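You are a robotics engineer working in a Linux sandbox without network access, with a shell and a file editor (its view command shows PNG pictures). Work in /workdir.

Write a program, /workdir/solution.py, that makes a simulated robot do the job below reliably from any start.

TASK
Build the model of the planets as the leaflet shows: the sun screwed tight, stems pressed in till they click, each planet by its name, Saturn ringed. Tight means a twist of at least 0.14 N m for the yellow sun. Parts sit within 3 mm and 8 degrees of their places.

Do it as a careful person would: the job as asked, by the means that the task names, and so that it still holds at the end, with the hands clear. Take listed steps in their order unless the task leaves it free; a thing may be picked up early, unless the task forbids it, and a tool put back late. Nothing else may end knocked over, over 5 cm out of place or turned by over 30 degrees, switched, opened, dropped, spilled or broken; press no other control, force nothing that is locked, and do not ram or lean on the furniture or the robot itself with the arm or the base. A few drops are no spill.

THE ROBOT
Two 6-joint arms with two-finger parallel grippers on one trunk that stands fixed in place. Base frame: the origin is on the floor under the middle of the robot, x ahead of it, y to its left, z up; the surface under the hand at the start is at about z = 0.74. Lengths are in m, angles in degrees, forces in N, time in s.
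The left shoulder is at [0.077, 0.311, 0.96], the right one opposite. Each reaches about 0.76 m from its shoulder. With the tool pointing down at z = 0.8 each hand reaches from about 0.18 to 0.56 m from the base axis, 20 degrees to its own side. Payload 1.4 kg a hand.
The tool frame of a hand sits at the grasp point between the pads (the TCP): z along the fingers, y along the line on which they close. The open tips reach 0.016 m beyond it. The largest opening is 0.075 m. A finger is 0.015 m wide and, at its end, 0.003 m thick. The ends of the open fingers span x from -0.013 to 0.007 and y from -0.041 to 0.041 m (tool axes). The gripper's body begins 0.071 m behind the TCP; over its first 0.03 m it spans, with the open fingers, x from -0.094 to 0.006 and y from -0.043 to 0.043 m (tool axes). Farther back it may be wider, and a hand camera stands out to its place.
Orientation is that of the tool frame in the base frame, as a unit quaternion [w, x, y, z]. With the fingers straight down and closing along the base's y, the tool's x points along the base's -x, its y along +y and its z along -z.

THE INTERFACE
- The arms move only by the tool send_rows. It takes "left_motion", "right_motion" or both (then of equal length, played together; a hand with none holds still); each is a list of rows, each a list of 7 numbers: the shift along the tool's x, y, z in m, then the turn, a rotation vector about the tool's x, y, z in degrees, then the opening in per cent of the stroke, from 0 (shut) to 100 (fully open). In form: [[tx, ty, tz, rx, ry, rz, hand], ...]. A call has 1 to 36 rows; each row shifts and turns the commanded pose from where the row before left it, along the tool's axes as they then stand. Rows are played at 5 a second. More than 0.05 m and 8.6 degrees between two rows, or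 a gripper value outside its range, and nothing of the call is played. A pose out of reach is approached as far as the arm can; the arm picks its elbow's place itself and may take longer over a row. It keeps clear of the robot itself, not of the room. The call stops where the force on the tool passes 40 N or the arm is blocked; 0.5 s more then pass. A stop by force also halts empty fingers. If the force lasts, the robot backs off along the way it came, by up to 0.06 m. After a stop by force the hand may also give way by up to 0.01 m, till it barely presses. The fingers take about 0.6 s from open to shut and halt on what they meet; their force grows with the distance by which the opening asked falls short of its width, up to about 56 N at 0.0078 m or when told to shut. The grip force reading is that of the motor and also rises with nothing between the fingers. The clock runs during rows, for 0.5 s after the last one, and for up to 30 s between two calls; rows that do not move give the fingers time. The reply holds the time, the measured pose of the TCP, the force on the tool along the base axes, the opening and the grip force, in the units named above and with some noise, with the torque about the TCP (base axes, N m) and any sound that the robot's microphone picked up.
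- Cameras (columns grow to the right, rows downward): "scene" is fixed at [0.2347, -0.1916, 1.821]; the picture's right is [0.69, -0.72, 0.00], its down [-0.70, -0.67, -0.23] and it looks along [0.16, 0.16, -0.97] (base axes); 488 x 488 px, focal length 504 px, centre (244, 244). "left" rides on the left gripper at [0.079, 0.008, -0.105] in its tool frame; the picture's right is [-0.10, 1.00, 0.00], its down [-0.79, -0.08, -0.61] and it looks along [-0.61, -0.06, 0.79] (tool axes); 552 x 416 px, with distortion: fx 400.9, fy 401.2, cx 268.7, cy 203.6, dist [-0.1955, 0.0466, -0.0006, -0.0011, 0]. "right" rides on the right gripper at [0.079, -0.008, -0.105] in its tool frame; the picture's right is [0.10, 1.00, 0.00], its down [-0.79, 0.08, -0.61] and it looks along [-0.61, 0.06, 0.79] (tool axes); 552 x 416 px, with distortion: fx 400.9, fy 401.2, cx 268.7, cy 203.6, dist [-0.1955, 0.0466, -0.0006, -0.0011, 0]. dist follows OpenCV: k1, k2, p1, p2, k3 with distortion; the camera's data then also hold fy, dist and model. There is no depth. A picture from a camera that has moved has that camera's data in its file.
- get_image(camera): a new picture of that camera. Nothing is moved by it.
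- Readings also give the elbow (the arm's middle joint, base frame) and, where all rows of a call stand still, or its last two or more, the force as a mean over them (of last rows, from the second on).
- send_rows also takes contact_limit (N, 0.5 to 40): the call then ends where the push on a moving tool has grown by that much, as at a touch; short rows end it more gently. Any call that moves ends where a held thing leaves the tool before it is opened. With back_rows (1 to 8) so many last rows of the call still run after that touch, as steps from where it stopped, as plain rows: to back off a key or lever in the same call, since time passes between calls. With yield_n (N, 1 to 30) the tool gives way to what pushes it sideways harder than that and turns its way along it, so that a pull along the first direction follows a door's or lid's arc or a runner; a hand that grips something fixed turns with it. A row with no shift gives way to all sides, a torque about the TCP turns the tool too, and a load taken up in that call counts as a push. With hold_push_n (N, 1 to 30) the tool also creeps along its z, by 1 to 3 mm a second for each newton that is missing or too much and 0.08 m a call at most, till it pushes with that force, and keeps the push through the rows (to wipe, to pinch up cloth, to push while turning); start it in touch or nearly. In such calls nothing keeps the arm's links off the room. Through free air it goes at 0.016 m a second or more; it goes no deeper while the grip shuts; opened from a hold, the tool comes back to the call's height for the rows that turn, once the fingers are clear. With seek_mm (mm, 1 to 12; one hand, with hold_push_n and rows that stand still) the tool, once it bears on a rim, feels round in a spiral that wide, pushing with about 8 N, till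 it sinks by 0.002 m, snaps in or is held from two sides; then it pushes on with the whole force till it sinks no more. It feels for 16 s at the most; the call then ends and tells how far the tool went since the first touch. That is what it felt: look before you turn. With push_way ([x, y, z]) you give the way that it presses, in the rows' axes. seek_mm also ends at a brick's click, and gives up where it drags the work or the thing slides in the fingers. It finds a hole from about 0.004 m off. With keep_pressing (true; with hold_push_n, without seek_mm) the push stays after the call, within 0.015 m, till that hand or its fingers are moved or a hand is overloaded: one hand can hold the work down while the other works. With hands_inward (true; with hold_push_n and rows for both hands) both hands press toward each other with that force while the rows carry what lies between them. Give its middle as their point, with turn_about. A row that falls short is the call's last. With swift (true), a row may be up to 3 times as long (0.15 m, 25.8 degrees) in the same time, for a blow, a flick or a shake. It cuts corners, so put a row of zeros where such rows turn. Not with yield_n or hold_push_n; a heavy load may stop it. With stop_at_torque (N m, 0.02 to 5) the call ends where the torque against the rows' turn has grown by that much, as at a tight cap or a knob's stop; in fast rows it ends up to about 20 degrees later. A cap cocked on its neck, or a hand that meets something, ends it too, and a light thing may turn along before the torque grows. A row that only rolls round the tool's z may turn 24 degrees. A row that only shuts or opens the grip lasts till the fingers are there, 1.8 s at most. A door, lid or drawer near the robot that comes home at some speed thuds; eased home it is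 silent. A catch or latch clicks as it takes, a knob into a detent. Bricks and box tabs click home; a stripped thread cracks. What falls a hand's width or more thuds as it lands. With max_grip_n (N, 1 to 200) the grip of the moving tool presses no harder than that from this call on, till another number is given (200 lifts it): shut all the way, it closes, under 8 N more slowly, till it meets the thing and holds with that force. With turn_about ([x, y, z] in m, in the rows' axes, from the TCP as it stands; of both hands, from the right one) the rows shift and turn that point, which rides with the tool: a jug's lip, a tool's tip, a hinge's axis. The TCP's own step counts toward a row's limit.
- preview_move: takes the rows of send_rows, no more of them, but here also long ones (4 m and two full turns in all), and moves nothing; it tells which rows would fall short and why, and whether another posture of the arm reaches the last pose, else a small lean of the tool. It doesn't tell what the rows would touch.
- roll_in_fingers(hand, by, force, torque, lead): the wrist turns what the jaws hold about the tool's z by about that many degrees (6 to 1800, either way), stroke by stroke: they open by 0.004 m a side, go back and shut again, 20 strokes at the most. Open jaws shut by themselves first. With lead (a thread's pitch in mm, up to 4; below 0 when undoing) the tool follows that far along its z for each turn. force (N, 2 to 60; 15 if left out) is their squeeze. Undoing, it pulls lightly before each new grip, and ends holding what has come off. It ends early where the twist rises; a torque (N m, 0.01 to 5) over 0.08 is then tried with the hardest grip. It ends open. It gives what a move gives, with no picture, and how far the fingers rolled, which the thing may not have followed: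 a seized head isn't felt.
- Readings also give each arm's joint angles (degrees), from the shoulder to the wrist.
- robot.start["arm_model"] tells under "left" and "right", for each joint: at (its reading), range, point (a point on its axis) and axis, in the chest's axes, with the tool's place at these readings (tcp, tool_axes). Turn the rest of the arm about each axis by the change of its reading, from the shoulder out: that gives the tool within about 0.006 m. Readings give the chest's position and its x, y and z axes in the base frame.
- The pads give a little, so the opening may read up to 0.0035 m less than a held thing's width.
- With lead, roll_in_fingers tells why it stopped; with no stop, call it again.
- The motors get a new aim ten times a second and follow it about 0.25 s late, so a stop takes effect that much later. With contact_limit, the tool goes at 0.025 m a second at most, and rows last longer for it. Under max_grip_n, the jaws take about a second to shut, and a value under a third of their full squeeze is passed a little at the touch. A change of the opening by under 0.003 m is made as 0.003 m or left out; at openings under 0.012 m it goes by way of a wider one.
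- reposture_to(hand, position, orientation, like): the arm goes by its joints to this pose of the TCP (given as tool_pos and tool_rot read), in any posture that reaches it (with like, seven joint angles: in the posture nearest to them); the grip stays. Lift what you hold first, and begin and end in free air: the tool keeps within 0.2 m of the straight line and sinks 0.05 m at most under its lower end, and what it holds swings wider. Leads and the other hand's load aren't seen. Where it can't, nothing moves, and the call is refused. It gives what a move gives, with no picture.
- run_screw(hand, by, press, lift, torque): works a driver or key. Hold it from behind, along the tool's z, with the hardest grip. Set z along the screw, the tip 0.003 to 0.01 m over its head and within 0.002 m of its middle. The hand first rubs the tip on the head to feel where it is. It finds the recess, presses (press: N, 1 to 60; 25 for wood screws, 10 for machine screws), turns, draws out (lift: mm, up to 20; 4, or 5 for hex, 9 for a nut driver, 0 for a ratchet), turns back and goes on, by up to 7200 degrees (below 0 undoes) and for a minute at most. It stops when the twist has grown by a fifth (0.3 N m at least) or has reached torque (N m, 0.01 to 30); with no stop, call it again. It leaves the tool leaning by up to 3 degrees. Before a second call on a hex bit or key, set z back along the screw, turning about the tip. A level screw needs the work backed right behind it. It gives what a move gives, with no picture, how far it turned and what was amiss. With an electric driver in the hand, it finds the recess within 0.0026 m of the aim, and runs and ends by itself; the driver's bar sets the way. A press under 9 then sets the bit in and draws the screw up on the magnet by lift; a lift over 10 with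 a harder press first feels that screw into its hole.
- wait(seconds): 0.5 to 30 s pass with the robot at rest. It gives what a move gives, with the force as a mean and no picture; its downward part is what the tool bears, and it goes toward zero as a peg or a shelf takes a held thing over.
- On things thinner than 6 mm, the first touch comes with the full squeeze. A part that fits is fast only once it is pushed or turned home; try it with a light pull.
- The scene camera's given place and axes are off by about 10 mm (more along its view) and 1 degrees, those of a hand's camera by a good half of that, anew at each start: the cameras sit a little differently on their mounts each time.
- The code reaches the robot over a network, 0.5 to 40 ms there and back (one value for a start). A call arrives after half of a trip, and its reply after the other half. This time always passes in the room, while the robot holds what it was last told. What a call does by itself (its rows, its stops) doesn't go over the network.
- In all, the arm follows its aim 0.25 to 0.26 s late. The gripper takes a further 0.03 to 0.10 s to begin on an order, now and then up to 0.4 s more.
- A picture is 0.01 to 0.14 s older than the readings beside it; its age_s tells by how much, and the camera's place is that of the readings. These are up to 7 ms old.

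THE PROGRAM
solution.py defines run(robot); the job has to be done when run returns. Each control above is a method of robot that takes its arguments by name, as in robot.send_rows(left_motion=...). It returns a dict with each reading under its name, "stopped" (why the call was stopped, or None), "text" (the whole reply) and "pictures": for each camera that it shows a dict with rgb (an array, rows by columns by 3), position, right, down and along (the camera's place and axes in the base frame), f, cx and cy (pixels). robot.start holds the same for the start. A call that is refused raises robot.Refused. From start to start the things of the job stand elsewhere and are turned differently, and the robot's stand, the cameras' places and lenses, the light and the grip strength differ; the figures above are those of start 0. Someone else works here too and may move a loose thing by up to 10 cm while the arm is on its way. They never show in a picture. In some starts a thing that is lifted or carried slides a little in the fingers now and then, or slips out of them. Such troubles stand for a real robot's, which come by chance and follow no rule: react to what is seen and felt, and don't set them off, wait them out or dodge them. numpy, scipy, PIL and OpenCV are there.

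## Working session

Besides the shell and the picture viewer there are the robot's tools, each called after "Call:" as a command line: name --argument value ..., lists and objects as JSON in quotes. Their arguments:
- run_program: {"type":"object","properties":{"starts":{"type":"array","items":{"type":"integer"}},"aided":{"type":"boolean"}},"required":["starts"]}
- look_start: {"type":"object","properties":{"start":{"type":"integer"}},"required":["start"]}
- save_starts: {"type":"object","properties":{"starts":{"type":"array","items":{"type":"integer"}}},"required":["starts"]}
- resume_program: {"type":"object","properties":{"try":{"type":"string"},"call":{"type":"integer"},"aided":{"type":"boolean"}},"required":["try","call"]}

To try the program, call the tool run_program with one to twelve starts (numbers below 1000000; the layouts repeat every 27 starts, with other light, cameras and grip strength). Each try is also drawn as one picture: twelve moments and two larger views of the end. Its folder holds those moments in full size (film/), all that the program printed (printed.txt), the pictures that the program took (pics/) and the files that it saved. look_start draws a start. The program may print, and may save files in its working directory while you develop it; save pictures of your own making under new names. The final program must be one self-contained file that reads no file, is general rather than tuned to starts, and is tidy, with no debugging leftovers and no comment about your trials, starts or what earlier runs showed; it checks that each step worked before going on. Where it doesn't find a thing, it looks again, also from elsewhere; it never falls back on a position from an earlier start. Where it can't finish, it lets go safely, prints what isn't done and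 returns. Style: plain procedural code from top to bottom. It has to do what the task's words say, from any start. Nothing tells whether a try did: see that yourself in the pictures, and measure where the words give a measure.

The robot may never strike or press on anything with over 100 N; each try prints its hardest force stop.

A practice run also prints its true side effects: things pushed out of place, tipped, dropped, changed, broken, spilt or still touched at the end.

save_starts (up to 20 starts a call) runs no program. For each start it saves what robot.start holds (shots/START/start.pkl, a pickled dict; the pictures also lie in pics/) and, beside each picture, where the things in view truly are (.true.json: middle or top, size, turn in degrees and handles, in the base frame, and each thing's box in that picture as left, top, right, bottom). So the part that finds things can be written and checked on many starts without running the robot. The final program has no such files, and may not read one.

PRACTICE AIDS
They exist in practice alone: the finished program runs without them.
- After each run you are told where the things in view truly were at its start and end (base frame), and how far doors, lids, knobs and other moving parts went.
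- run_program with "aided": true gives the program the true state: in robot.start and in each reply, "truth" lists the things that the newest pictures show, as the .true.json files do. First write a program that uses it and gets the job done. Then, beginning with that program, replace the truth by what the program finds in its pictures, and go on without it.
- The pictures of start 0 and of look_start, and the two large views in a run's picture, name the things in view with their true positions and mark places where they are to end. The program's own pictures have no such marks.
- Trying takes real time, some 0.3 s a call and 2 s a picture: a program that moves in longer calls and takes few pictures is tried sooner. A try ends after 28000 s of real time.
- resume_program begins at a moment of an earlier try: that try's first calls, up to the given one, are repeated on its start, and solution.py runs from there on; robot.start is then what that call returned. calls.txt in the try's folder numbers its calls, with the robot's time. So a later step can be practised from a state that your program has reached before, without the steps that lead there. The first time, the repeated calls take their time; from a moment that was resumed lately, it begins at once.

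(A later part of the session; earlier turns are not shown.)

```bash
cd /workdir/dev; cat m2_board.py
```

```text
# ------------------------------------------------------------------- pictures

def look(hand):
    """A new picture with its lens, and the camera's and the tool's true poses."""
    picture = S.robot.get_image(camera=hand)['pictures'][hand]
    rgb = cv2.GaussianBlur(picture['rgb'].astype(np.float32), (0, 0), 0.6)
    view = SimpleNamespace(
        hand=hand, rgb=rgb, root=np.sqrt(rgb + 10), read=reading(hand), gap=gap_now(hand),
        focal=np.array([picture['f'], picture.get('fy', picture['f'])]),
        centre=np.array([picture['cx'], picture['cy']]) - 0.5,
        dist=np.array(picture.get('dist', np.zeros(5)), float),
        tints=cv2.blur(np.log((rgb[..., ::2] + 10) / (rgb[..., 1:2] + 10)), (3, 3)),
        bright=rgb @ np.float32([0.3, 0.5, 0.2]),
        blue=(rgb[..., 2] - rgb[..., 0]) / (rgb[..., 2] + rgb[..., 0] + 20))
    across, down = cv2.Sobel(view.root, -1, 1, 0) / 8, cv2.Sobel(view.root, -1, 0, 1) / 8
    view.grain = cv2.GaussianBlur(np.dstack([(across * across).sum(2), (across * down).sum(2),
                                             (down * down).sum(2)]), (0, 0), 1.3)
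    return aim(view)


def aim(view):
    view.tool = true_pose(view.hand, view.read)
    view.camera = view.tool @ camera_mount(view.hand, S.errors[view.hand])
    return view


def project(view, points, camera=None):
    local = place(inverse(view.camera if camera is None else camera), points)
    x, y = np.moveaxis(np.clip(local[..., :2] / np.maximum(local[..., 2:], 1e-4), -3, 3), -1, 0)
    k1, k2, p1, p2, k3 = view.dist
    r2 = x * x + y * y
    gain = 1 + r2 * (k1 + r2 * (k2 + r2 * k3))
    return np.stack([x * gain + 2 * p1 * x * y + p2 * (r2 + 2 * x * x),
                     y * gain + 2 * p2 * x * y + p1 * (r2 + 2 * y * y)], -1) * view.focal + view.centre


def rays_of(view, pixels):
    """The directions in which these pixels look."""
    flat = cv2.undistortPoints(((pixels - view.centre) / view.focal)[:, None], np.eye(3), view.dist)[:, 0]
    return np.c_[flat, np.ones(len(flat))] @ view.camera[:3, :3].T


def tinted(view, tint):
    """Where the picture has this tint."""
    return norm((view.tints - np.float32(S.cast[view.hand] + tint[:2])) / np.float32(tint[2:])) < 1


def learn_cast(hand, views):
    """The table's tint in this hand's camera: the commonest of the warm ones."""
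    tints = np.vstack([view.tints[::4, ::4].reshape(-1, 2) for view in views])
    cast = np.median(tints[tints[:, 0] - tints[:, 1] > 0.2], 0)
    S.cast[hand] = np.median(tints[norm(tints - cast) < 0.1], 0)


def in_picture(view, pixels, border=4):
    return np.all((pixels > border) & (pixels < np.array(view.bright.shape[::-1]) - 1 - border), -1)


def sample(image, pixels):
    grid = np.float32(pixels).reshape(-1, 2)
    count = len(grid)
    grid = np.pad(grid, ((0, 256 - count % 256), (0, 0))).reshape(-1, 256, 2)
    values = cv2.remap(image, grid, None, cv2.INTER_LINEAR, borderMode=cv2.BORDER_REPLICATE)
    return values.reshape((-1,) + image.shape[2:])[:count].reshape(pixels.shape[:-1] + image.shape[2:])


def viewpoint(target, heading, tilt, distance):
    """The tool pose from which the camera sees `target` this far away, just off the fingertips."""
    ahead = np.array([0.079, 0, -0.105]) + distance * unit(np.array([-0.5, 0, 0.866]))
    return tool_pose(np.asarray(target), heading, tilt, ahead)


def outline_pixels(view, points, tangents):
    """Pixels of an anticlockwise outline, with its outward normals in the picture."""
    pixels = project(view, points)
    along = unit(project(view, points + 1e-4 * tangents) - pixels)
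    return pixels, np.stack([-along[..., 1], along[..., 0]], -1)


def profiles(image, pixels, normals, reach):
    """The image along each normal, in half pixels, averaged over three lines."""
    offsets = np.arange(-reach - 5, reach + 5.1, 0.5)
    lines = pixels[:, None] + normals[:, None] * offsets[:, None]
    sideways = (normals[:, ::-1] * [1, -1])[:, None]
    return sum(sample(image, lines + k * sideways) for k in (-1, 0, 1)) / 3, offsets


def crossing(view, pixels, normals):
    """From -1 to 1: how clearly an edge crosses each normal squarely."""
    xx, xy, yy = np.moveaxis(sample(view.grain, pixels), -1, 0)
    x, y = np.moveaxis(normals, -1, 0)
    return (2 * (xx * x * x + 2 * xy * x * y + yy * y * y) - xx - yy) / (xx + yy + 0.012)


def best_peaks(response, allowed, offsets, reach, least):
    """Offset of the best peak on each profile, and whether there is one."""
    before, after = np.roll(response, 1, 1), np.roll(response, -1, 1)
    peak = allowed & (response >= before) & (response > after) & (response > least)
    peak &= np.abs(offsets) <= reach
    worth = peak * np.sqrt(np.abs(response)) * np.exp(-0.5 * (offsets / reach) ** 2)
    at = np.arange(len(response)), worth.argmax(1)
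    bend = np.minimum(before[at] + after[at] - 2 * response[at], -1e-6)
    return offsets[at[1]] + 0.25 * np.clip((before[at] - after[at]) / bend, -2, 2), peak[at]


def fit_outline(view, outline, detect, spread, reaches, blur=0.0):
    """Draw a model's outline onto the edges in the picture. Returns the model's
    unknowns, their covariance and, for each outline point, whether it lies on an edge."""
    x = np.zeros(len(spread))
    for reach in reaches:
        pixels, normals = outline_pixels(view, *outline(x))
        offsets, found = detect(x, pixels, normals, reach)
        found &= in_picture(view, pixels)
        edges = pixels + normals * offsets[:, None]

        def misses(x):
            return ((project(view, outline(x)[0]) - edges) * normals).sum(1)[found] / (0.7 + 0.7 * blur)
        x, miss, covariance = solve(misses, x, spread, reach / 3.5, 2)
    agrees = found.copy()
    agrees[found] = np.abs(miss) < 1.3
    return x, covariance, agrees


def match_patterns(view, camera, images, patterns, middle, reach, yaws, cell):
    """Score, place and yaw of the best match of these flat patterns within `reach` of `middle`."""
    size, margin = len(patterns[0]), round(reach / cell)
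    steps = (np.arange(size + 2 * margin) - size // 2 - margin) * cell
    x, y = np.meshgrid(steps, steps)
    pixels = project(view, middle + np.stack([x, y, 0 * x], -1), camera)
    maps = [sample(np.float32(image), pixels) * in_picture(view, pixels, 0) for image in images]
    matches = []
    for yaw in yaws:
        turn = cv2.getRotationMatrix2D((size // 2, size // 2), -float(yaw), 1)
        scores = sum(cv2.matchTemplate(image, cv2.warpAffine(pattern, turn, (size, size)), cv2.TM_CCORR)
                     for image, pattern in zip(maps, patterns))
        _, score, _, at = cv2.minMaxLoc(scores)
        matches.append((score, *(middle[:2] + (np.array(at) - margin) * cell), yaw))
    return max(matches)


# ------------------------------------------------------------------ the board

ORBIT, RIM, FAR_EDGE, NEAR_EDGE = range(4)


def hole(name):
    return np.r_[HOLES[name], 0.0]


def board_lines(eye):
    """Points, tangents and kinds of the board's orbits, free rims and edges."""
    parts = []
    for name in HOLES:
        radius = norm(hole(name) - POST)
        y = np.linspace(-0.063, 0.063, 36)
        y = y[(np.abs(y - 0.0255) > 0.006) & (y > -0.053) & (np.abs(y - hole(name)[1]) > 0.008)]
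        angles = np.degrees(np.arcsin(y / radius))
        parts.append((POST + radius * level(angles), level(angles + 90), ORBIT))
        if name + ' stem' not in S.placed:
            angles = np.arange(15, 360, 30)
            parts.append((hole(name) + HOLE_RIM * level(angles), level(angles + 90), RIM))
    for side in range(4):
        out, along = level(90 * side), level(90 * side + 90)
        distance, half = BOARD_HALF[side % 2], BOARD_HALF[1 - side % 2]
        steps = np.arange(0.008 - half, half - 0.004, 0.008)[:, None]
        parts.append((distance * out + steps * along, along + 0 * steps,
                      NEAR_EDGE if eye @ out > distance else FAR_EDGE))
    return (np.vstack([part[0] for part in parts]), np.vstack([part[1] for part in parts]),
            np.concatenate([np.full(len(part[0]), part[2]) for part in parts]))


def track_board(view, guess, spread, reaches=(8, 6, 4, 3, 2)):
    """The board's pose as this view shows it, from a near guess; None if it doesn't fit."""
    points, tangents, kinds = board_lines(place(inverse(guess), view.camera[:3, 3]))
    kind = kinds[:, None]

    def moved(x):
        return shifted(turned(guess, x[:3], view.tool[:3, 3]), x[3:])

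    def outline(x):
        frame = moved(x)
        return place(frame, points), tangents @ frame[:3, :3].T

    def detect(x, pixels, normals, reach):
        bright, offsets = profiles(view.bright, pixels, normals, reach)
        blue = profiles(view.blue, pixels, normals, reach)[0]
        slope = ndimage.gaussian_filter1d(bright, 1.6, axis=1, order=1)
        ridge = -4 * ndimage.gaussian_filter1d(bright, 2.0, axis=1, order=2)
        inner, outer = np.roll(blue, 8, 1), np.roll(blue, -8, 1)
        allowed = np.select(
            [kind == ORBIT, kind == RIM, kind == FAR_EDGE],
            [(inner > 0.12) & (outer > 0.12), (outer > 0.12) & (np.roll(blue, 3, 1) < 0),
             (inner > 0.12) & (outer < -0.06)], (inner > 0.12) & (np.roll(blue, -3, 1) > 0.12))
        response = np.select([kind == ORBIT, kind == FAR_EDGE], [ridge, slope], -slope)
        return best_peaks(response, allowed, offsets, reach, 1.2)

    x, _, agrees = fit_outline(view, outline, detect, spread, reaches)
    pixels, normals = outline_pixels(view, *outline(x))
    open_blue = np.minimum(*[sample(view.blue, pixels + k * normals) for k in (-4, 4)]) > 0.12
    orbits = (kinds == ORBIT) & open_blue & in_picture(view, pixels)
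    if orbits.sum() < (25 if reaches[0] > 8 else 12) or agrees[orbits].mean() < 0.75 or agrees[kinds != ORBIT].sum() < 15:
        return None
    return moved(x)


def board_pattern(cell):
    """The board from above: where it is blue, and where it is printed on."""
    steps = np.arange(-round(0.2 / cell), round(0.2 / cell) + 1) * cell
    x, y = np.meshgrid(steps, steps)
    beyond = np.maximum(np.abs(x) - BOARD_HALF[0], np.abs(y) - BOARD_HALF[1])
    ink = np.zeros(x.shape)
    for hx, hy in HOLES.values():
        orbit = np.abs(np.hypot(x - POST[0], y) - np.hypot(hx - POST[0], hy)) < cell / 2
        label = (np.abs(x - hx) < 0.019) & (np.abs(y - hy + 0.02) < 0.004)
        ink = np.max([ink, 0.5 * orbit * (x > POST[0]), 0.7 * label,
                      np.hypot(x - hx, y - hy) < HOLE_RIM], 0)
    ink = ndimage.gaussian_filter(ink, 0.002 / cell) - ndimage.gaussian_filter(ink, 0.009 / cell)
    return np.float32(np.where(beyond < 0, 1, -1.0 * (beyond < 0.02))), np.float32(ink * (beyond < 0))


def match_board(view, camera, middle, reach, yaws, cell):
    """The flat pose near `middle` at which the board's pattern best matches the picture."""
    cover = cv2.morphologyEx(np.uint8(view.blue > 0.12), cv2.MORPH_CLOSE, np.ones((13, 13))) > 0
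    red = view.rgb[..., 0]
    ink = np.clip((red - cv2.medianBlur(np.uint8(red), 21)) / 60, 0, 1) * cover
    images = 1.0 * cover - (view.blue < -0.1) * ~cover, 25 * cv2.blur(ink, (3, 3))
    return match_patterns(view, camera, images, board_pattern(cell), np.r_[middle[:2], BOARD_TOP],
                          reach, yaws, cell)[1:]


def search_board(view, calibrated=True):
    """The board's pose, wherever it lies in this view; None if it isn't seen."""
    spread = np.repeat([0.01, 0.005] if calibrated else [0.05, 0.02], 3)
    leans = [0 * UP] + list(np.outer([0.012 if calibrated else 0.06], level(np.arange(0, 360, 60))).reshape(-1, 3))
    eye, ray = view.camera[:3, 3], view.camera[:3, 2]
    middle = eye + ray * min((BOARD_TOP - eye[2]) / min(ray[2], -0.1), 0.35)
    for lean in leans:
        camera = turned(view.camera, lean, view.tool[:3, 3])
        x, y, yaw = match_board(view, camera, middle, 0.24, np.arange(0, 360, 4), 0.004)
        for flip in (0, 180):
            near = match_board(view, camera, np.array([x, y]), 0.04, yaw + flip + np.arange(-6, 6.1, 1.5), 0.002)
            board = track_board(view, view.camera @ inverse(camera) @ flat_pose(*near), spread,
                                (12, 10, 8, 6, 4, 3, 2))
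            if board is not None:
                return board
    return None


def flattened(board):
    return flat_pose(*board[:2, 3], bearing(board[:3, 0]))


def pin(part, spot):
    """Note that this part stands on the board at this spot of the board's frame."""
    part.state, part.spot, part.seen_from = 'placed', spot, None
    part.frame, part.doubt = axis_pose(place(S.board, spot), UP), spread_of(0.004, 0.0005)
    return part


def set_board(board):
    """Note the board's pose, and with it that of all that is built on it."""
    S.board = board
    for part in S.parts:
        if part.state == 'placed':
            pin(part, part.spot)


def see_board(view):
    """Bring the board's pose up to date from this view; False if it doesn't show it."""
    board = track_board(view, flattened(S.board), np.array([0.006, 0.006, 0.01, 0.003, 0.003, 0.002]))
    if board is None:
        board = search_board(view)
    if board is not None:
        set_board(board)
    return board is not None


def views_of(hand, target, shots):
    """Views of a place from those headings, tilts and distances that are in reach."""
    lowest = max([0.865] + [part.frame[2, 3] + part.shape.top + 0.04 for part in S.parts])
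    for roll, tilt, distance in shots:
        heading = radial(hand, target) + roll
        for closer, steeper in product(np.arange(0, 0.2, 0.02), (0, 10, 20, 28)):
            tool = viewpoint(target - closer * level(heading - roll), heading, tilt - steeper, distance)
            tool = shifted(tool, max(lowest - tool[2, 3], 0) * UP)
            if reachable(hand, tool, 4) and place(tool, [0.089, 0, -0.119])[0] > 0.17:
                travel(hand, tool, min(tool[2, 3], TRAVEL_HEIGHT))
                yield look(hand)
                break


def find_board(hand):
    """Look over the board again, from farther off and from several places if need be."""
    here = S.board[:3, 3]
    for target in [here] + [here + 0.12 * level(angle) for angle in (0, 90, 270, 180)]:
        for view in views_of(hand, target, [(0, 0, 0.3), (40, 5, 0.32)]):
            if see_board(view):
                return view
    raise Failed('the board was not found')


# ---------------------------------------------------------------- calibration

def fingertip(view, side):
    return np.array([0.005, side * (view.gap / 2 + 0.0012), 0.016])


def fingertip_pixels(views):
    """Where the open fingertips are in these views: they stay dark whatever lies behind."""
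    lightest = np.max([view.bright / np.median(view.bright[:110]).clip(110) for view in views], 0)
    tips = []
    for side in (-1, 1):
        view = views[0]
        tip, root = project(view, place(view.tool, fingertip(view, side) - [[0, 0, 0], [0, 0, 0.01]]))
        down = unit(root - tip)
        across = np.array([down[1], -down[0]])
        u, v = np.meshgrid(np.arange(-70, 70, 0.25), np.arange(-60, 80, 0.25))
        patch = sample(lightest, tip + u[..., None] * across + v[..., None] * down)
        dark = patch < cv2.threshold(np.uint8(np.clip(patch, 0, 1) * 255), 0, 1, cv2.THRESH_OTSU)[0] / 255
        labels = ndimage.label(ndimage.binary_opening(dark, np.ones((9, 9))))[0]
        finger = labels == np.bincount(labels[-1], minlength=2)[1:].argmax() + 1
        top = finger.any(1).argmax()
        if top == 0 or not 16 < finger[top + 16].sum() < 70:
            return None
        tips.append(tip + u[0, finger[top + 16]].mean() * across + v[top, 0] * down)
    return np.array(tips)


def fit_errors():
    """The arms' errors and the board's places that best explain all sightings of it."""
    count = len(ERROR_SPREAD)
    guesses = {epoch: flattened(view.camera @ seen) for view, seen, epoch in S.sightings}

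    def board_at(x, epoch):
        offset = x[2 * count + 3 * list(guesses).index(epoch):][:3]
        return guesses[epoch] @ pose(rot(offset[2] * UP), np.r_[offset[:2], 0])

    def misses(x):
        errors = dict(zip(HANDS, x[:2 * count].reshape(2, count)))
        result = []
        for view, seen, epoch in S.sightings:
            camera = true_pose(view.hand, view.read, errors[view.hand]) @ camera_mount(view.hand, errors[view.hand])
            miss = inverse(camera) @ board_at(x, epoch) @ inverse(seen)
            result += [rotvec(miss) / 0.003, (place(miss, 0.16 * UP) - 0.16 * UP) / 0.0008]
        for hand, (view, pixels) in S.fingertips.items():
            tips = np.array([fingertip(view, side) for side in (-1, 1)])
            result.append((project(view, tips, camera_mount(hand, errors[hand])) - pixels).ravel() / 0.5)
        return np.concatenate(result)

    spread = np.r_[ERROR_SPREAD, ERROR_SPREAD, np.full(3 * len(guesses), 0.2)]
    x = np.r_[S.errors['left'], S.errors['right'], np.zeros(3 * len(guesses))]
    x = solve(misses, x, spread, steps=1)[0]
    x = solve(misses, x, spread, 3, 2)[0]
    S.errors = dict(zip(HANDS, x[:2 * count].reshape(2, count)))
    S.board = board_at(x, S.sightings[-1][2])
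    for view in S.views:
        aim(view)


def sight_board(view):
    """Add this view of the board to the calibration, if it shows the board."""
    S.views.append(view)
    known = sum(old.hand == view.hand for old, _, _ in S.sightings)
    board = None
    if known:
        board = track_board(view, S.board, np.repeat([0.02, 0.008], 3), (12, 10, 8, 6, 4, 3, 2))
    if board is None:
        board = search_board(view, known > 3)
    if board is None:
        return False
    if known and (norm((board - S.board)[:2, 3]) > 0.02 or norm(rotvec(inverse(board) @ S.board)) > 0.08):
        S.epoch += 1
    S.sightings.append((view, inverse(view.camera) @ board, S.epoch))
    if known < 4:
        fit_errors()
    return True


def calibrate(hand):
    """Find the board with this hand's camera and learn the arm's errors from views of it."""
    side = SIDE[hand]
    views = [look(hand)]
    places = [S.board[:3, 3]] + [np.array([x, y, BOARD_TOP]) for x in (0.46, 0.32) for y in (0.0, 0.16, -0.16)]
    if not any(sight_board(view) for target in places
               for view in views_of(hand, target, [(0, 0, 0.33), (30 * side, 5, 0.3)])):
        raise Failed('the board was not found')
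    S.epoch += 1
    shots = [(-45, 20, 0.3), (-90, 0, 0.26), (-40, -8, 0.24), (0, 28, 0.27),
             (40, 15, 0.32), (85, 0, 0.25), (20, 0, 0.23)]
    for attempt in range(3):
        for view in views_of(hand, S.board[:3, 3] - 0.04 * attempt * level(0), shots):
            sight_board(view)
        pixels = fingertip_pixels(views + [view for view in S.views if view.hand == hand])
        if pixels is not None and sum(view.hand == hand for view, _, _ in S.sightings) > 5:
            S.fingertips[hand] = views[0], pixels
            fit_errors()
            learn_cast(hand, [view for view in S.views if view.hand == hand])
            return
    raise Failed(f'the {hand} hand could not be calibrated')
```

```bash
cd /workdir/dev; cat m3_parts.py m4_table.py
```

```text
# ------------------------------------------------------------------- the hand

def loft(levels, spacing):
    """Points on a solid with these rectangular sections (z, x from, x to, y from, y to)."""
    levels, points = np.array(levels), []
    for z in np.arange(levels[0, 0], levels[-1, 0] - 1e-6, -spacing):
        x0, x1, y0, y1 = [np.interp(-z, -levels[:, 0], column) for column in levels.T[1:]]
        x, y = np.meshgrid(np.linspace(x0, x1, 2 + int((x1 - x0) / spacing)),
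                           np.linspace(y0, y1, 2 + int((y1 - y0) / spacing)))
        skin = (x == x0) | (x == x1) | (y == y0) | (y == y1) | (z == levels[0, 0])
        points.append(np.c_[x[skin], y[skin], np.full(skin.sum(), z)])
    return np.vstack(points)


FINGER = loft([(0.016, -0.010, 0.005, 0, 0.003), (0.0, -0.027, 0.006, 0, 0.007),
               (-0.06, -0.094, 0.006, 0, 0.027), (-0.072, -0.094, 0.006, 0, 0.03)], 0.004)
BODY = loft([(-0.064, -0.094, 0.006, -0.06, 0.06), (-0.101, -0.094, 0.006, -0.06, 0.06),
             (-0.19, -0.08, 0.0, -0.035, 0.035)], 0.008)
CAMERA = loft([(-0.099, 0.081, 0.097, -0.03, 0.03), (-0.109, 0.069, 0.107, -0.03, 0.03),
               (-0.129, 0.0, 0.107, -0.03, 0.03), (-0.139, 0.0, 0.097, -0.03, 0.03)], 0.005)


def fingers(gap):
    return [(FINGER + [0, gap / 2, 0]) * [1, side, 1] for side in (-1, 1)]


def unhidden(view, depth=1.0, others=()):
    """Where in the picture neither the hand nor these parts hide what lies this far from the camera."""
    mask = np.ones(view.bright.shape, np.uint8)
    solids = [place(view.tool, solid) for solid in fingers(view.gap) + [BODY[BODY[:, 2] > -0.102]]]
    for points in solids + [place(part.frame, part.shape.skin) for part in others]:
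        local = place(inverse(view.camera), points)
        near = (local[:, 2] > 0.01) & (norm(local) < depth) & (norm(local[:, :2]) < 1.4 * local[:, 2])
        if near.any():
            hull = cv2.convexHull(np.int32(project(view, points[near]).round()))
            cv2.fillConvexPoly(mask, hull, 0)
            cv2.polylines(mask, [hull], True, 0, 7)
    return mask


# ------------------------------------------------------------------ the parts

def inside(shape, points):
    radius, z = norm(points[..., :2]), points[..., 2]
    result = (norm(points) < shape.ball) & (z > shape.bottom)
    for low, high, outer in shape.tubes:
        result |= (z > low) & (z < high) & (radius < outer) & (radius >= shape.bore)
    return result


def shape_of(tubes=(), ball=0.0, bottom=None, bore=0.0):
    """A body of revolution: tubes (z from, z to, radius), and a ball with a flat bottom."""
    shape = SimpleNamespace(
        ball=ball, tubes=tubes, bore=bore,
        bottom=min(tube[0] for tube in tubes) if bottom is None else bottom,
        top=max([ball] + [tube[1] for tube in tubes]),
        radius=max([ball] + [tube[2] for tube in tubes]))
    rings = [(ball * np.cos(angle), max(ball * np.sin(angle), shape.bottom))
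             for angle in np.arange(-1.5, 1.58, 0.002 / ball)] if ball else []
    for low, high, outer in tubes:
        rings += [(outer, z) for z in np.arange(low, high, 0.002)]
        rings += [(radius, high) for radius in np.arange(outer, bore, -0.002)]
    shape.skin = np.vstack([radius * level(np.linspace(0, 360, 4 + int(abs(radius) * 3200))) + z * UP
                            for radius, z in rings])
    return shape


def stem_shape(body):
    return shape_of([(-0.010, 0, 0.003), (0, body, 0.006), (body, body + 0.008, 0.0025)])


SHAPES = {name: shape_of([(-0.002, 0, 0.021)] if name == 'Saturn' else [], radius, -depth)
          for name, (radius, depth, _) in BALLS.items()}
SHAPES.update({kind: stem_shape(body) for kind, body in STEM_BODY.items()})
SHAPES.update({
    'ring': shape_of([(-0.002, 0.002, 0.029)], bore=0.0185),
    'post': shape_of([(0, 0.002, 0.014), (0.008, POST_SHOULDER, 0.007), (POST_SHOULDER, 0.041, 0.0025)]),
    'hole': shape_of([(0, 0, HOLE_RIM)], bore=0.00315),
    'rack hole': shape_of([(0, 0, 0.0035)]),
})


def spread_of(turn, shift):
    """The covariance of a pose with these spreads of its turn and its shift."""
    return np.diag(np.r_[np.broadcast_to(turn, 3), np.broadcast_to(shift, 3)] ** 2)


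def new_part(kind, frame, turn=0.01, shift=0.003, state='loose'):
    """A thing with its pose and the doubt about it. It is loose, racked, held or placed."""
    return SimpleNamespace(kind=kind, shape=SHAPES[kind], frame=frame, doubt=spread_of(turn, shift),
                           state=state, seen_from=None)


def tint_of(kind):
    return BALLS[kind][2] if kind in BALLS else TINTS[kind]


def middle_of(part):
    return place(part.frame, STEM_BODY.get(part.kind, 0) / 2 * UP)


def gleams(part):
    """Whether this is a silver stem on its side. It mirrors the table then, and shows
    only the band that mirrors the room above."""
    return part.kind == 'short' and part.state == 'loose' and 45 < lean_of(part.frame) < 135


def silver(view):
    """From 0 to 1: where the picture has the tint of that band, which lies between the wood's and the tray's."""
    cool = (view.tints - S.cast[view.hand]) @ np.float32([-1, 1])
    tray = np.median(np.r_[cool[tinted(view, TINTS['tray']) & (unhidden(view) > 0)], np.full(2000, 0.49)])
    likeness = np.clip(np.minimum(cool / 0.3, (tray - cool) / 0.09), 0, 1)
    return cv2.morphologyEx(np.float32(likeness), cv2.MORPH_OPEN, np.ones((3, 3)))


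def outward_signs(view, points, outward, normals):
    return np.sign(((project(view, points + 0.001 * outward) - project(view, points)) * normals).sum(-1))


def contours(shape, eye, count, sky=None):
    """Points, tangents and outward directions of a shape's contours and rims, as seen from
    each `eye` in its own frame, hidden ones included; or those of the band that mirrors `sky`."""
    facing = np.degrees(np.arctan2(eye[..., 1], eye[..., 0]))[..., None]
    around, lines = (np.arange(count) + 0.5) * 360 / count, []
    if shape.ball:
        toward, across = unit(eye)[..., None, :], level(facing + 90)
        sine = shape.ball / norm(eye)[..., None, None]
        cos, sin = level(around)[:, :1], level(around)[:, 1:2]
        upward = np.cross(toward, across)
        outward = toward * sine + np.sqrt(1 - sine ** 2) * (across * cos + upward * sin)
        lines.append((shape.ball * outward, upward * cos - across * sin, outward))
    for low, high, outer in shape.tubes:
        steps = np.arange(low + 0.0015, high - 0.001, 0.05 / count)[:, None]
        if sky is None:
            middle, half = facing, np.degrees(np.arccos(np.minimum(outer / norm(eye[..., :2]), 1)))[..., None]
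            angles = facing + around[::2 if outer < 0.0031 else 1]
        else:
            middle, half = facing + wrap(bearing(sky) - facing) / 2, 48
            angles = middle + np.linspace(-36, 36, count // 4)
        for z in sorted({low, high}):
            outward = level(angles) if sky is None else np.sign(2 * z - low - high) * UP + 0 * level(angles)
            edge = 0.7 * outer if outer < 0.0031 and z in (shape.bottom, shape.top) else outer
            lines.append((edge * level(angles) + z * UP, level(angles + 90), outward))
            if shape.bore:
                lines.append((shape.bore * level(angles) + z * UP, level(angles + 90), -outward))
        for side in (-1, 1):
            outward = level(middle + side * half) + 0 * steps
            lines.append((outer * outward + steps * UP, UP + 0 * outward,
                          outward if sky is None else level(middle + side * (half + 70)) + 0 * steps))
    return [np.concatenate(column, -2) for column in zip(*lines)]


def seen_contours(view, part):
    """Those of a part's contours that nothing hides, and their share of all that face the camera."""
    shape, eye = part.shape, place(inverse(part.frame), view.camera[:3, 3])
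    sky = part.frame[2, :3] if gleams(part) else None
    points, tangents, outward = contours(shape, eye, 48 if shape.radius > 0.007 else 24, sky)
    steps = np.arange(0.0005, 0.06, 0.0005)[:, None]
    starts, rays = (points + 0.0002 * outward)[:, None], unit(eye - points)[:, None] * steps
    sunk = part.kind in STEM_BODY and part.state in ('racked', 'placed')
    shown = ~inside(shape, starts + rays).any(1) & (points[:, 2] >= (0 if sunk else shape.bottom) - 1e-6)
    if part.kind in ('ring', 'Saturn'):
        shown &= ~inside(shape, starts - rays).any(1)
    pixels = project(view, place(part.frame, points))
    others = [other for other in S.parts if norm(middle_of(other) - middle_of(part)) > 0.005]
    clear = in_picture(view, pixels) & (sample(unhidden(view, norm(eye) - 0.004, others), pixels) > 0)
    return [line[shown & clear] for line in (points, tangents, outward)], clear[shown].mean()


def fit_part(view, part, reaches):
    """The part as this view shows it, with the share of its contours that is in sight
    and the share of those that lie on edges."""
    (points, tangents, outward), in_sight = seen_contours(view, part)
    fit = SimpleNamespace(**dict(vars(part), in_sight=in_sight, quality=0.0))
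    if len(points) < 12:
        return fit
    root = np.linalg.cholesky(part.doubt + 1e-12 * np.eye(6))
    image = silver(view) if gleams(part) else view.root

    def moved(x):
        change = root @ x[:6]
        return pose(rot(change[:3]) @ part.frame[:3, :3], part.frame[:3, 3] + change[3:])

    def outline(x):
        frame = moved(x)
        return place(frame, points + 0.0002 * x[6] * outward), tangents @ frame[:3, :3].T

    def detect(x, pixels, normals, reach):
        values, offsets = profiles(image, pixels, normals, reach)
        step = ndimage.gaussian_filter1d(values, 1.6, axis=1, order=1)
        if gleams(part):
            signs = outward_signs(view, place(part.frame, points), outward @ part.frame[:3, :3].T, normals)
            return best_peaks(-step * signs[:, None], True, offsets, reach, 0.035)
        square = crossing(view, pixels[:, None] + normals[:, None] * offsets[:, None], normals[:, None])
        return best_peaks(norm(step), square > 0.15, offsets, reach, 0.07)

    blur = 0.0005 * view.focal[0] / norm(part.frame[:3, 3] - view.camera[:3, 3]) if gleams(part) else 0
    x, covariance, agrees = fit_outline(view, outline, detect, np.ones(7), [reach + blur for reach in reaches], blur)
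    fit.frame, fit.doubt = moved(x), root @ covariance[:6, :6] @ root.T
    fit.quality = agrees.mean() * (norm(x[:6]) < 5)
    if gleams(part):
        sides = np.where(tangents[:, 2] > 0, np.sign(np.cross(points, part.frame[2, :3])[:, 2]), 2 * outward[:, 2])
        fit.quality = (fit.quality * min(agrees[sides == side].mean() for side in set(sides))) ** 0.5
    return fit


def tint_share(view, ball):
    """How much of the ball's side that faces the camera has its tint."""
    eye = place(inverse(ball.frame), view.camera[:3, 3])
    pixels = project(view, place(ball.frame, ball.shape.skin[unit(ball.shape.skin) @ unit(eye) > 0.6]))
    clear = in_picture(view, pixels) & (sample(unhidden(view, norm(eye) - 0.004), pixels) > 0)
    return sample(np.float32(tinted(view, tint_of(ball.kind))), pixels)[clear].sum() / max(clear.sum(), 1)


def refit(view, part, doubt):
    """The part as this view shows it, within this doubt about its pose; None if it isn't shown there."""
    guess = SimpleNamespace(**dict(vars(part), doubt=doubt))
    pixels = np.sqrt(np.trace(doubt[3:, 3:]) / 3) * view.focal[0] / norm(part.frame[:3, 3] - view.camera[:3, 3])
    fits = [fit_part(view, guess, [reach for reach in (24, 16, 11, 7, 5) if reach < widest] + [4, 3, 2])
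            for widest in (2 * pixels, 4 * pixels + 6)]
    fit = max(fits, key=lambda fit: fit.quality)
    fit = max(fit, fit_part(view, SimpleNamespace(**dict(vars(guess), frame=fit.frame)), (3, 2)),
              key=lambda fit: fit.quality)
    part.quality, part.in_sight = fit.quality, fit.in_sight
    least = 0.6 if not part.shape.tubes else 0.5 if part.state == 'loose' else 0.4
    if fit.quality < least or fit.in_sight < 0.25:
        return None
    if part.kind in BALLS and tint_share(view, fit) < (0.15 if part.kind == 'Earth' else 0.4):
        return None
    return fit


def track(view, part):
    """Bring a part's pose up to date from this view; False if the view doesn't show it there."""
    doubts = [part.doubt]
    if part.seen_from is not None and part.state != 'held':
        way = inverse(part.seen_from) @ view.camera
        drift = 0.0003 + 0.01 * norm(way[:3, 3]) + 0.002 * norm(rotvec(way))
        doubts = [part.doubt + spread_of(2 * drift, drift), part.doubt + spread_of(0.02, drift + 0.002)]
    fit = next(filter(None, (refit(view, part, doubt) for doubt in doubts)), None)
    if fit is not None:
        part.frame, part.doubt, part.seen_from = fit.frame, fit.doubt, view.camera
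    return fit is not None


def edge_scores(view, part, middles):
    """For the part at each of these places, how well its contours follow edges in the picture."""
    axes, origins = part.frame[:3, :3], middles + part.frame[:3, 3] - middle_of(part)
    points, tangents, outward = contours(part.shape, (view.camera[:3, 3] - origins) @ axes,
                                         20 if part.shape.radius > 0.007 else 8, axes[2] if gleams(part) else None)
    points = origins[:, None] + points @ axes.T
    pixels, normals = outline_pixels(view, points, tangents @ axes.T)
    if gleams(part):
        image, step = silver(view), 3 * normals * outward_signs(view, points, outward @ axes.T, normals)[..., None]
        scores = sample(image, pixels - step) - sample(image, pixels + step)
    else:
        scores = crossing(view, pixels, normals)
    return (scores * in_picture(view, pixels) * sample(unhidden(view), pixels)).mean(1)


def spot(view, kind):
    """A loose part of this kind that the view shows and that isn't one of the known parts, or None."""
    shape, eye, lying = SHAPES[kind], view.camera[:3, 3], kind in STEM_BODY
    free = unhidden(view, 1.0, S.parts)
    likely = cv2.blur(np.float32(tinted(view, tint_of(kind))), (7, 7)) > 0.5
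    if kind in ('ring', 'Earth'):
        likely = cv2.dilate(np.uint8(likely), np.ones((round(2500 * shape.radius),) * 2)) > 0
    if kind == 'short':
        likely = cv2.blur(silver(view), (7, 7)) > 0.6
    pixels = 3.0 * np.argwhere((likely & (free > 0))[::3, ::3])[:, ::-1]
    if not len(pixels):
        return None
    rays, rest = rays_of(view, pixels), shape.radius if lying else -shape.bottom
    floor = np.full(len(rays), TRAY_FLOOR)
    for _ in range(2):
        middles = eye + rays * ((floor + rest - eye[2]) / np.minimum(rays[:, 2], -0.05))[:, None]
        floor = floor_at(middles)
    middles = middles[(middles[:, 0] > 0.15) & (middles[:, 0] < 0.7) & (norm(middles - eye) < 0.42)]
    guesses = []
    for axis in level(np.arange(0, 180, 12)) if lying else [UP]:
        if len(middles):
            scores = edge_scores(view, new_part(kind, axis_pose(0 * UP, axis)), middles)
            guesses += [(scores[index], middles[index], axis) for index in np.argsort(-scores)[:60]]
    fits, tried = [], []
    for score, middle, axis in sorted(guesses, key=lambda guess: -guess[0]):
        if score > 0.15 and len(tried) < 4 and all(norm(middle - other) > 0.008 for other in tried):
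            tried.append(middle)
            for way in (axis, -axis) if lying else (axis,):
                part = new_part(kind, axis_pose(middle - STEM_BODY.get(kind, 0) / 2 * way, way),
                                0.1 if lying else 0.01, (0.004, 0.004, 0.003))
                if track(view, part) and part.in_sight > 0.7 and part.quality > (0.55 if lying or shape.tubes else 0.75):
                    fits.append(part)
    return max(fits, key=lambda part: part.quality, default=None)


# ------------------------------------------------------------------ the table

CELL = 0.002
GRID = np.stack(np.meshgrid(np.arange(0.1, 0.8, CELL), np.arange(-0.66, 0.7, CELL), 0, indexing='ij'), -1)[:, :, 0]
SLAB_FRONT, SLAB_TOP, CLUTTER_TOP = 0.17, 0.855, 0.79


def cells_of(points):
    index = np.round((points[..., :2] - GRID[0, 0, :2]) / CELL).astype(int)
    return tuple(np.moveaxis(np.clip(index, 0, np.array(GRID.shape[:2]) - 1), -1, 0))


def disc(radius):
    size = 2 * round(radius / CELL) + 1
    return cv2.getStructuringElement(cv2.MORPH_ELLIPSE, (size, size))


def beyond(frame, half, points=GRID):
    """How far these points lie outside a flat rectangle."""
    return (np.abs(place(inverse(frame), points)[..., :2]) - half).max(-1)


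def chart(view):
    """Enter in the table's map where this view shows bare wood, and where a tray or the board."""
    wood = tinted(view, TINTS['wood'])
    flat = wood | tinted(view, TINTS['tray']) | (view.blue > 0.2) & (view.rgb[..., 1] < 0.75 * view.rgb[..., 2])
    for known, image, height in ((S.bare, wood, TABLE), (S.low, flat, TRAY_RIM)):
        points = GRID + height * UP
        near = norm(points - view.camera[:3, 3]) < 0.5
        pixels = project(view, points[near])
        known[near] |= in_picture(view, pixels) & (sample(np.uint8(image) * unhidden(view, 1.0, S.parts), pixels) > 0)


def floor_at(points):
    """The height on which a part would rest at these places."""
    height = np.where(cv2.blur(np.float32(S.bare), (35, 35))[cells_of(points)] > 0.4, TABLE, TRAY_FLOOR)
    if S.tray is not None:
        out = beyond(S.tray, TRAY_HALF, points)
        height = np.select([out < 0, out < 0.03], [TRAY_FLOOR, TABLE], height)
    return np.where(beyond(S.board, BOARD_HALF, points) < 0, BOARD_TOP, height)


def ground():
    """The heights of the table and of what stands on it, but for the board and the parts."""
    S.bare |= beyond(flattened(S.board), BOARD_HALF) < 0.01
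    for part in S.parts:
        if part.state == 'loose' and floor_at(middle_of(part)) == TABLE:
            spots = np.zeros(S.bare.shape, np.uint8)
            spots[cells_of(place(part.frame, part.shape.skin))] = 1
            S.bare |= cv2.dilate(spots, disc(0.012)) > 0
    covered = cv2.morphologyEx(np.uint8(~S.bare), cv2.MORPH_OPEN, disc(0.006))
    heights = np.float32(np.where(covered, TRAY_RIM, TABLE))
    heights[cv2.erode(covered, disc(0.01)) > 0] = TRAY_FLOOR
    heights[cv2.morphologyEx(np.uint8(~S.low & ~S.bare), cv2.MORPH_OPEN, disc(0.04)) > 0] = CLUTTER_TOP
    if S.tray is not None:
        out, (x, y, _) = beyond(S.tray, TRAY_HALF), np.moveaxis(place(inverse(S.tray), GRID), -1, 0)
        heights[out < 0.015] = TABLE
        heights[out < 0] = TRAY_RIM
        heights[out < -0.005] = TRAY_FLOOR
        for row in RACKS.values():
            heights[(np.abs(y - row) < 0.01) & (x > RACK_HOLES[0] - 0.014) & (x < RACK_HOLES[-1] + 0.014)] = RACK_TOP
        cross = np.sort(np.abs([x - RING_SEAT[0], y - RING_SEAT[1]]), 0)
        heights[(cross[0] < 0.004) & (cross[1] < 0.035)] = 0.753
    heights[GRID[..., 0] < SLAB_FRONT] = SLAB_TOP
    return heights


def relief(without=()):
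    """The heights of everything that stands on the table, but for these parts."""
    heights = ground()
    heights[beyond(flattened(S.board), BOARD_HALF) < 0] = BOARD_TOP
    for part in S.parts:
        if part.state != 'held' and not any(part is other for other in without):
            points = place(part.frame, part.shape.skin)
            np.maximum.at(heights, cells_of(points), points[:, 2])
    return heights


def rack_hole(kind, index):
    return axis_pose(place(S.tray, [RACK_HOLES[index], RACKS[kind], 0]), UP)


def tray_pattern(cell):
    """The tray of the stems from above: grey, but for the ring and the sun, with wood round it."""
    steps = np.arange(-round(0.18 / cell), round(0.18 / cell) + 1) * cell
    points = np.stack(np.meshgrid(steps, steps), -1)
    out = (np.abs(points) - TRAY_HALF).max(-1)
    pattern = np.where(out < 0, 1, -1.0 * (out < 0.014))
    pattern[np.minimum(norm(points - RING_SEAT), norm(points - SUN_SEAT)) < 0.029] = -1
    return np.float32(pattern),


def match_tray(view, middle, reach, yaws, cell):
    image = (1.0 * tinted(view, TINTS['tray']) - tinted(view, TINTS['wood'])) * unhidden(view)
    return match_patterns(view, view.camera, [image], tray_pattern(cell), np.r_[middle[:2], TRAY_FLOOR],
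                          reach, yaws, cell)


def racked_stem(views, kind, seat, shift, leans):
    """The stem that these views show on this seat, with one of these leans, and how well they show it."""
    options = []
    for lean in leans:
        stems = [new_part(kind, axis_pose(seat, unit(UP + lean)), 0.01 + norm(lean) / 3, (shift, shift, 0.0015), 'racked')
                 for _ in views]
        worths = [track(view, stem) * stem.quality * stem.in_sight for view, stem in zip(views, stems)]
        options.append((stems[np.argmax(worths)], sum(worths) * (max(worths) > 0.5)))
    return max(options, key=lambda option: option[1])


def read_rack(views, kind, shift):
    """Note the stems that the views show in this kind's rack. Returns the places of its holes, as far as seen."""
    places = {}
    for index in range(len(RACK_HOLES)):
        seat = rack_hole(kind, index)
        holes = [new_part('rack hole', seat, 0.01, (shift, shift, 0.0015)) for _ in views]
        holes = [hole for view, hole in zip(views, holes) if hole_is_empty(view, hole)]
        stem, worth = racked_stem(views, kind, seat[:3, 3], shift, [0 * UP])
        if not holes and not worth:
            stem, worth = racked_stem(views, kind, seat[:3, 3], 0.002, 0.3 * level(np.arange(0, 360, 45)))
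        if worth > len(holes):
            S.parts.append(stem)
            places[index] = stem.frame[:3, 3]
        elif holes:
            places[index] = holes[0].frame[:3, 3]
    return places


def hole_is_empty(view, hole):
    """Whether the view shows this hole of a rack as a dark spot, whose pose it then has."""
    if not track(view, hole) or hole.quality < 0.8:
        return False
    middle, around = [sample(view.bright, project(view, place(hole.frame, radius * level(np.arange(0, 360, 30)))))
                      for radius in (0.0015, 0.006)]
    return middle.mean() < 0.6 * np.median(around)


def survey_views(hand, places):
    """Views of these places on the table, as far as they are in reach."""
    for x, y, roll in places:
        target = np.array([x, y, TRAY_FLOOR])
        yield from views_of(hand, target, [(roll, 0 if x < 0.55 else 10, 0.29)])


def find_tray(views):
    """Find the tray of the stems in these views, then look at it closely for the stems in its racks."""
    matches = [match_tray(view, np.array([0.5, 0.3]), 0.24, np.arange(0, 360, 6), 0.006) for view in views]
    for _, x, y, yaw in sorted(matches, reverse=True)[:3]:
        close = list(survey_views('left', [(x, y, roll) for roll in (-35, 0, 35)]))
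        _, x, y, yaw = max(match_tray(view, np.array([x, y]), 0.04, yaw + np.arange(-8, 8.1), 0.002)
                           for view in close)
        S.tray = flat_pose(x, y, yaw, RACK_TOP)
        places = read_rack(close, 'long', 0.004)
        if len(places) > 2:
            found = np.array(list(places.values()))
            yaw = bearing(found[-1] - found[0])
            seats = np.array([[RACK_HOLES[index], RACKS['long'], 0] for index in places])
            S.tray = flat_pose(*(found - seats @ rot(np.radians(yaw) * UP).T).mean(0)[:2], yaw, RACK_TOP)
            read_rack(close, 'short', 0.002)
            return close
        S.parts = [part for part in S.parts if part.state != 'racked']
    raise Failed('the tray of the stems was not found')


def survey(hand):
    """Views of this hand's half of the table."""
    places = [(0.28, 0.1), (0.28, 0.27), (0.3, 0.44), (0.45, 0.46), (0.45, 0.31), (0.44, 0.15),
              (0.58, 0.14), (0.6, 0.29), (0.58, 0.44)]
    return survey_views(hand, [(x, SIDE[hand] * y, 0) for x, y in places])


def adopt(views, kind):
    """Add to the known parts the loose one of this kind that these views show best."""
    part = max(filter(None, (spot(view, kind) for view in views)), key=lambda part: part.quality, default=None)
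    if part is not None:
        part.doubt = part.doubt + spread_of(0, 0.002)
        S.parts.append(part)
    return part


def forget(part):
    S.parts = [other for other in S.parts if other is not part]
    S.last_seen[part.kind] = middle_of(part)


def search(kind, near):
    """Look for a loose part round a place, then all over the table."""
    hands = sorted(HANDS, key=lambda hand: norm((near - shoulder(hand))[:2]))
    around = [(*near[:2], 0), (*near[:2], 40)] + [(*(near + 0.11 * level(angle))[:2], 0) for angle in (180, 90, 0, 270)]
    for hand, views in ((hands[0], survey_views(hands[0], around)), (hands[0], survey(hands[0])),
                        (hands[1], survey(hands[1]))):
        use(hand)
        for view in views:
            part = adopt([view], kind)
            chart(view)
            if part is not None:
                return part
    raise Failed(f'the {kind} part was not found')
```

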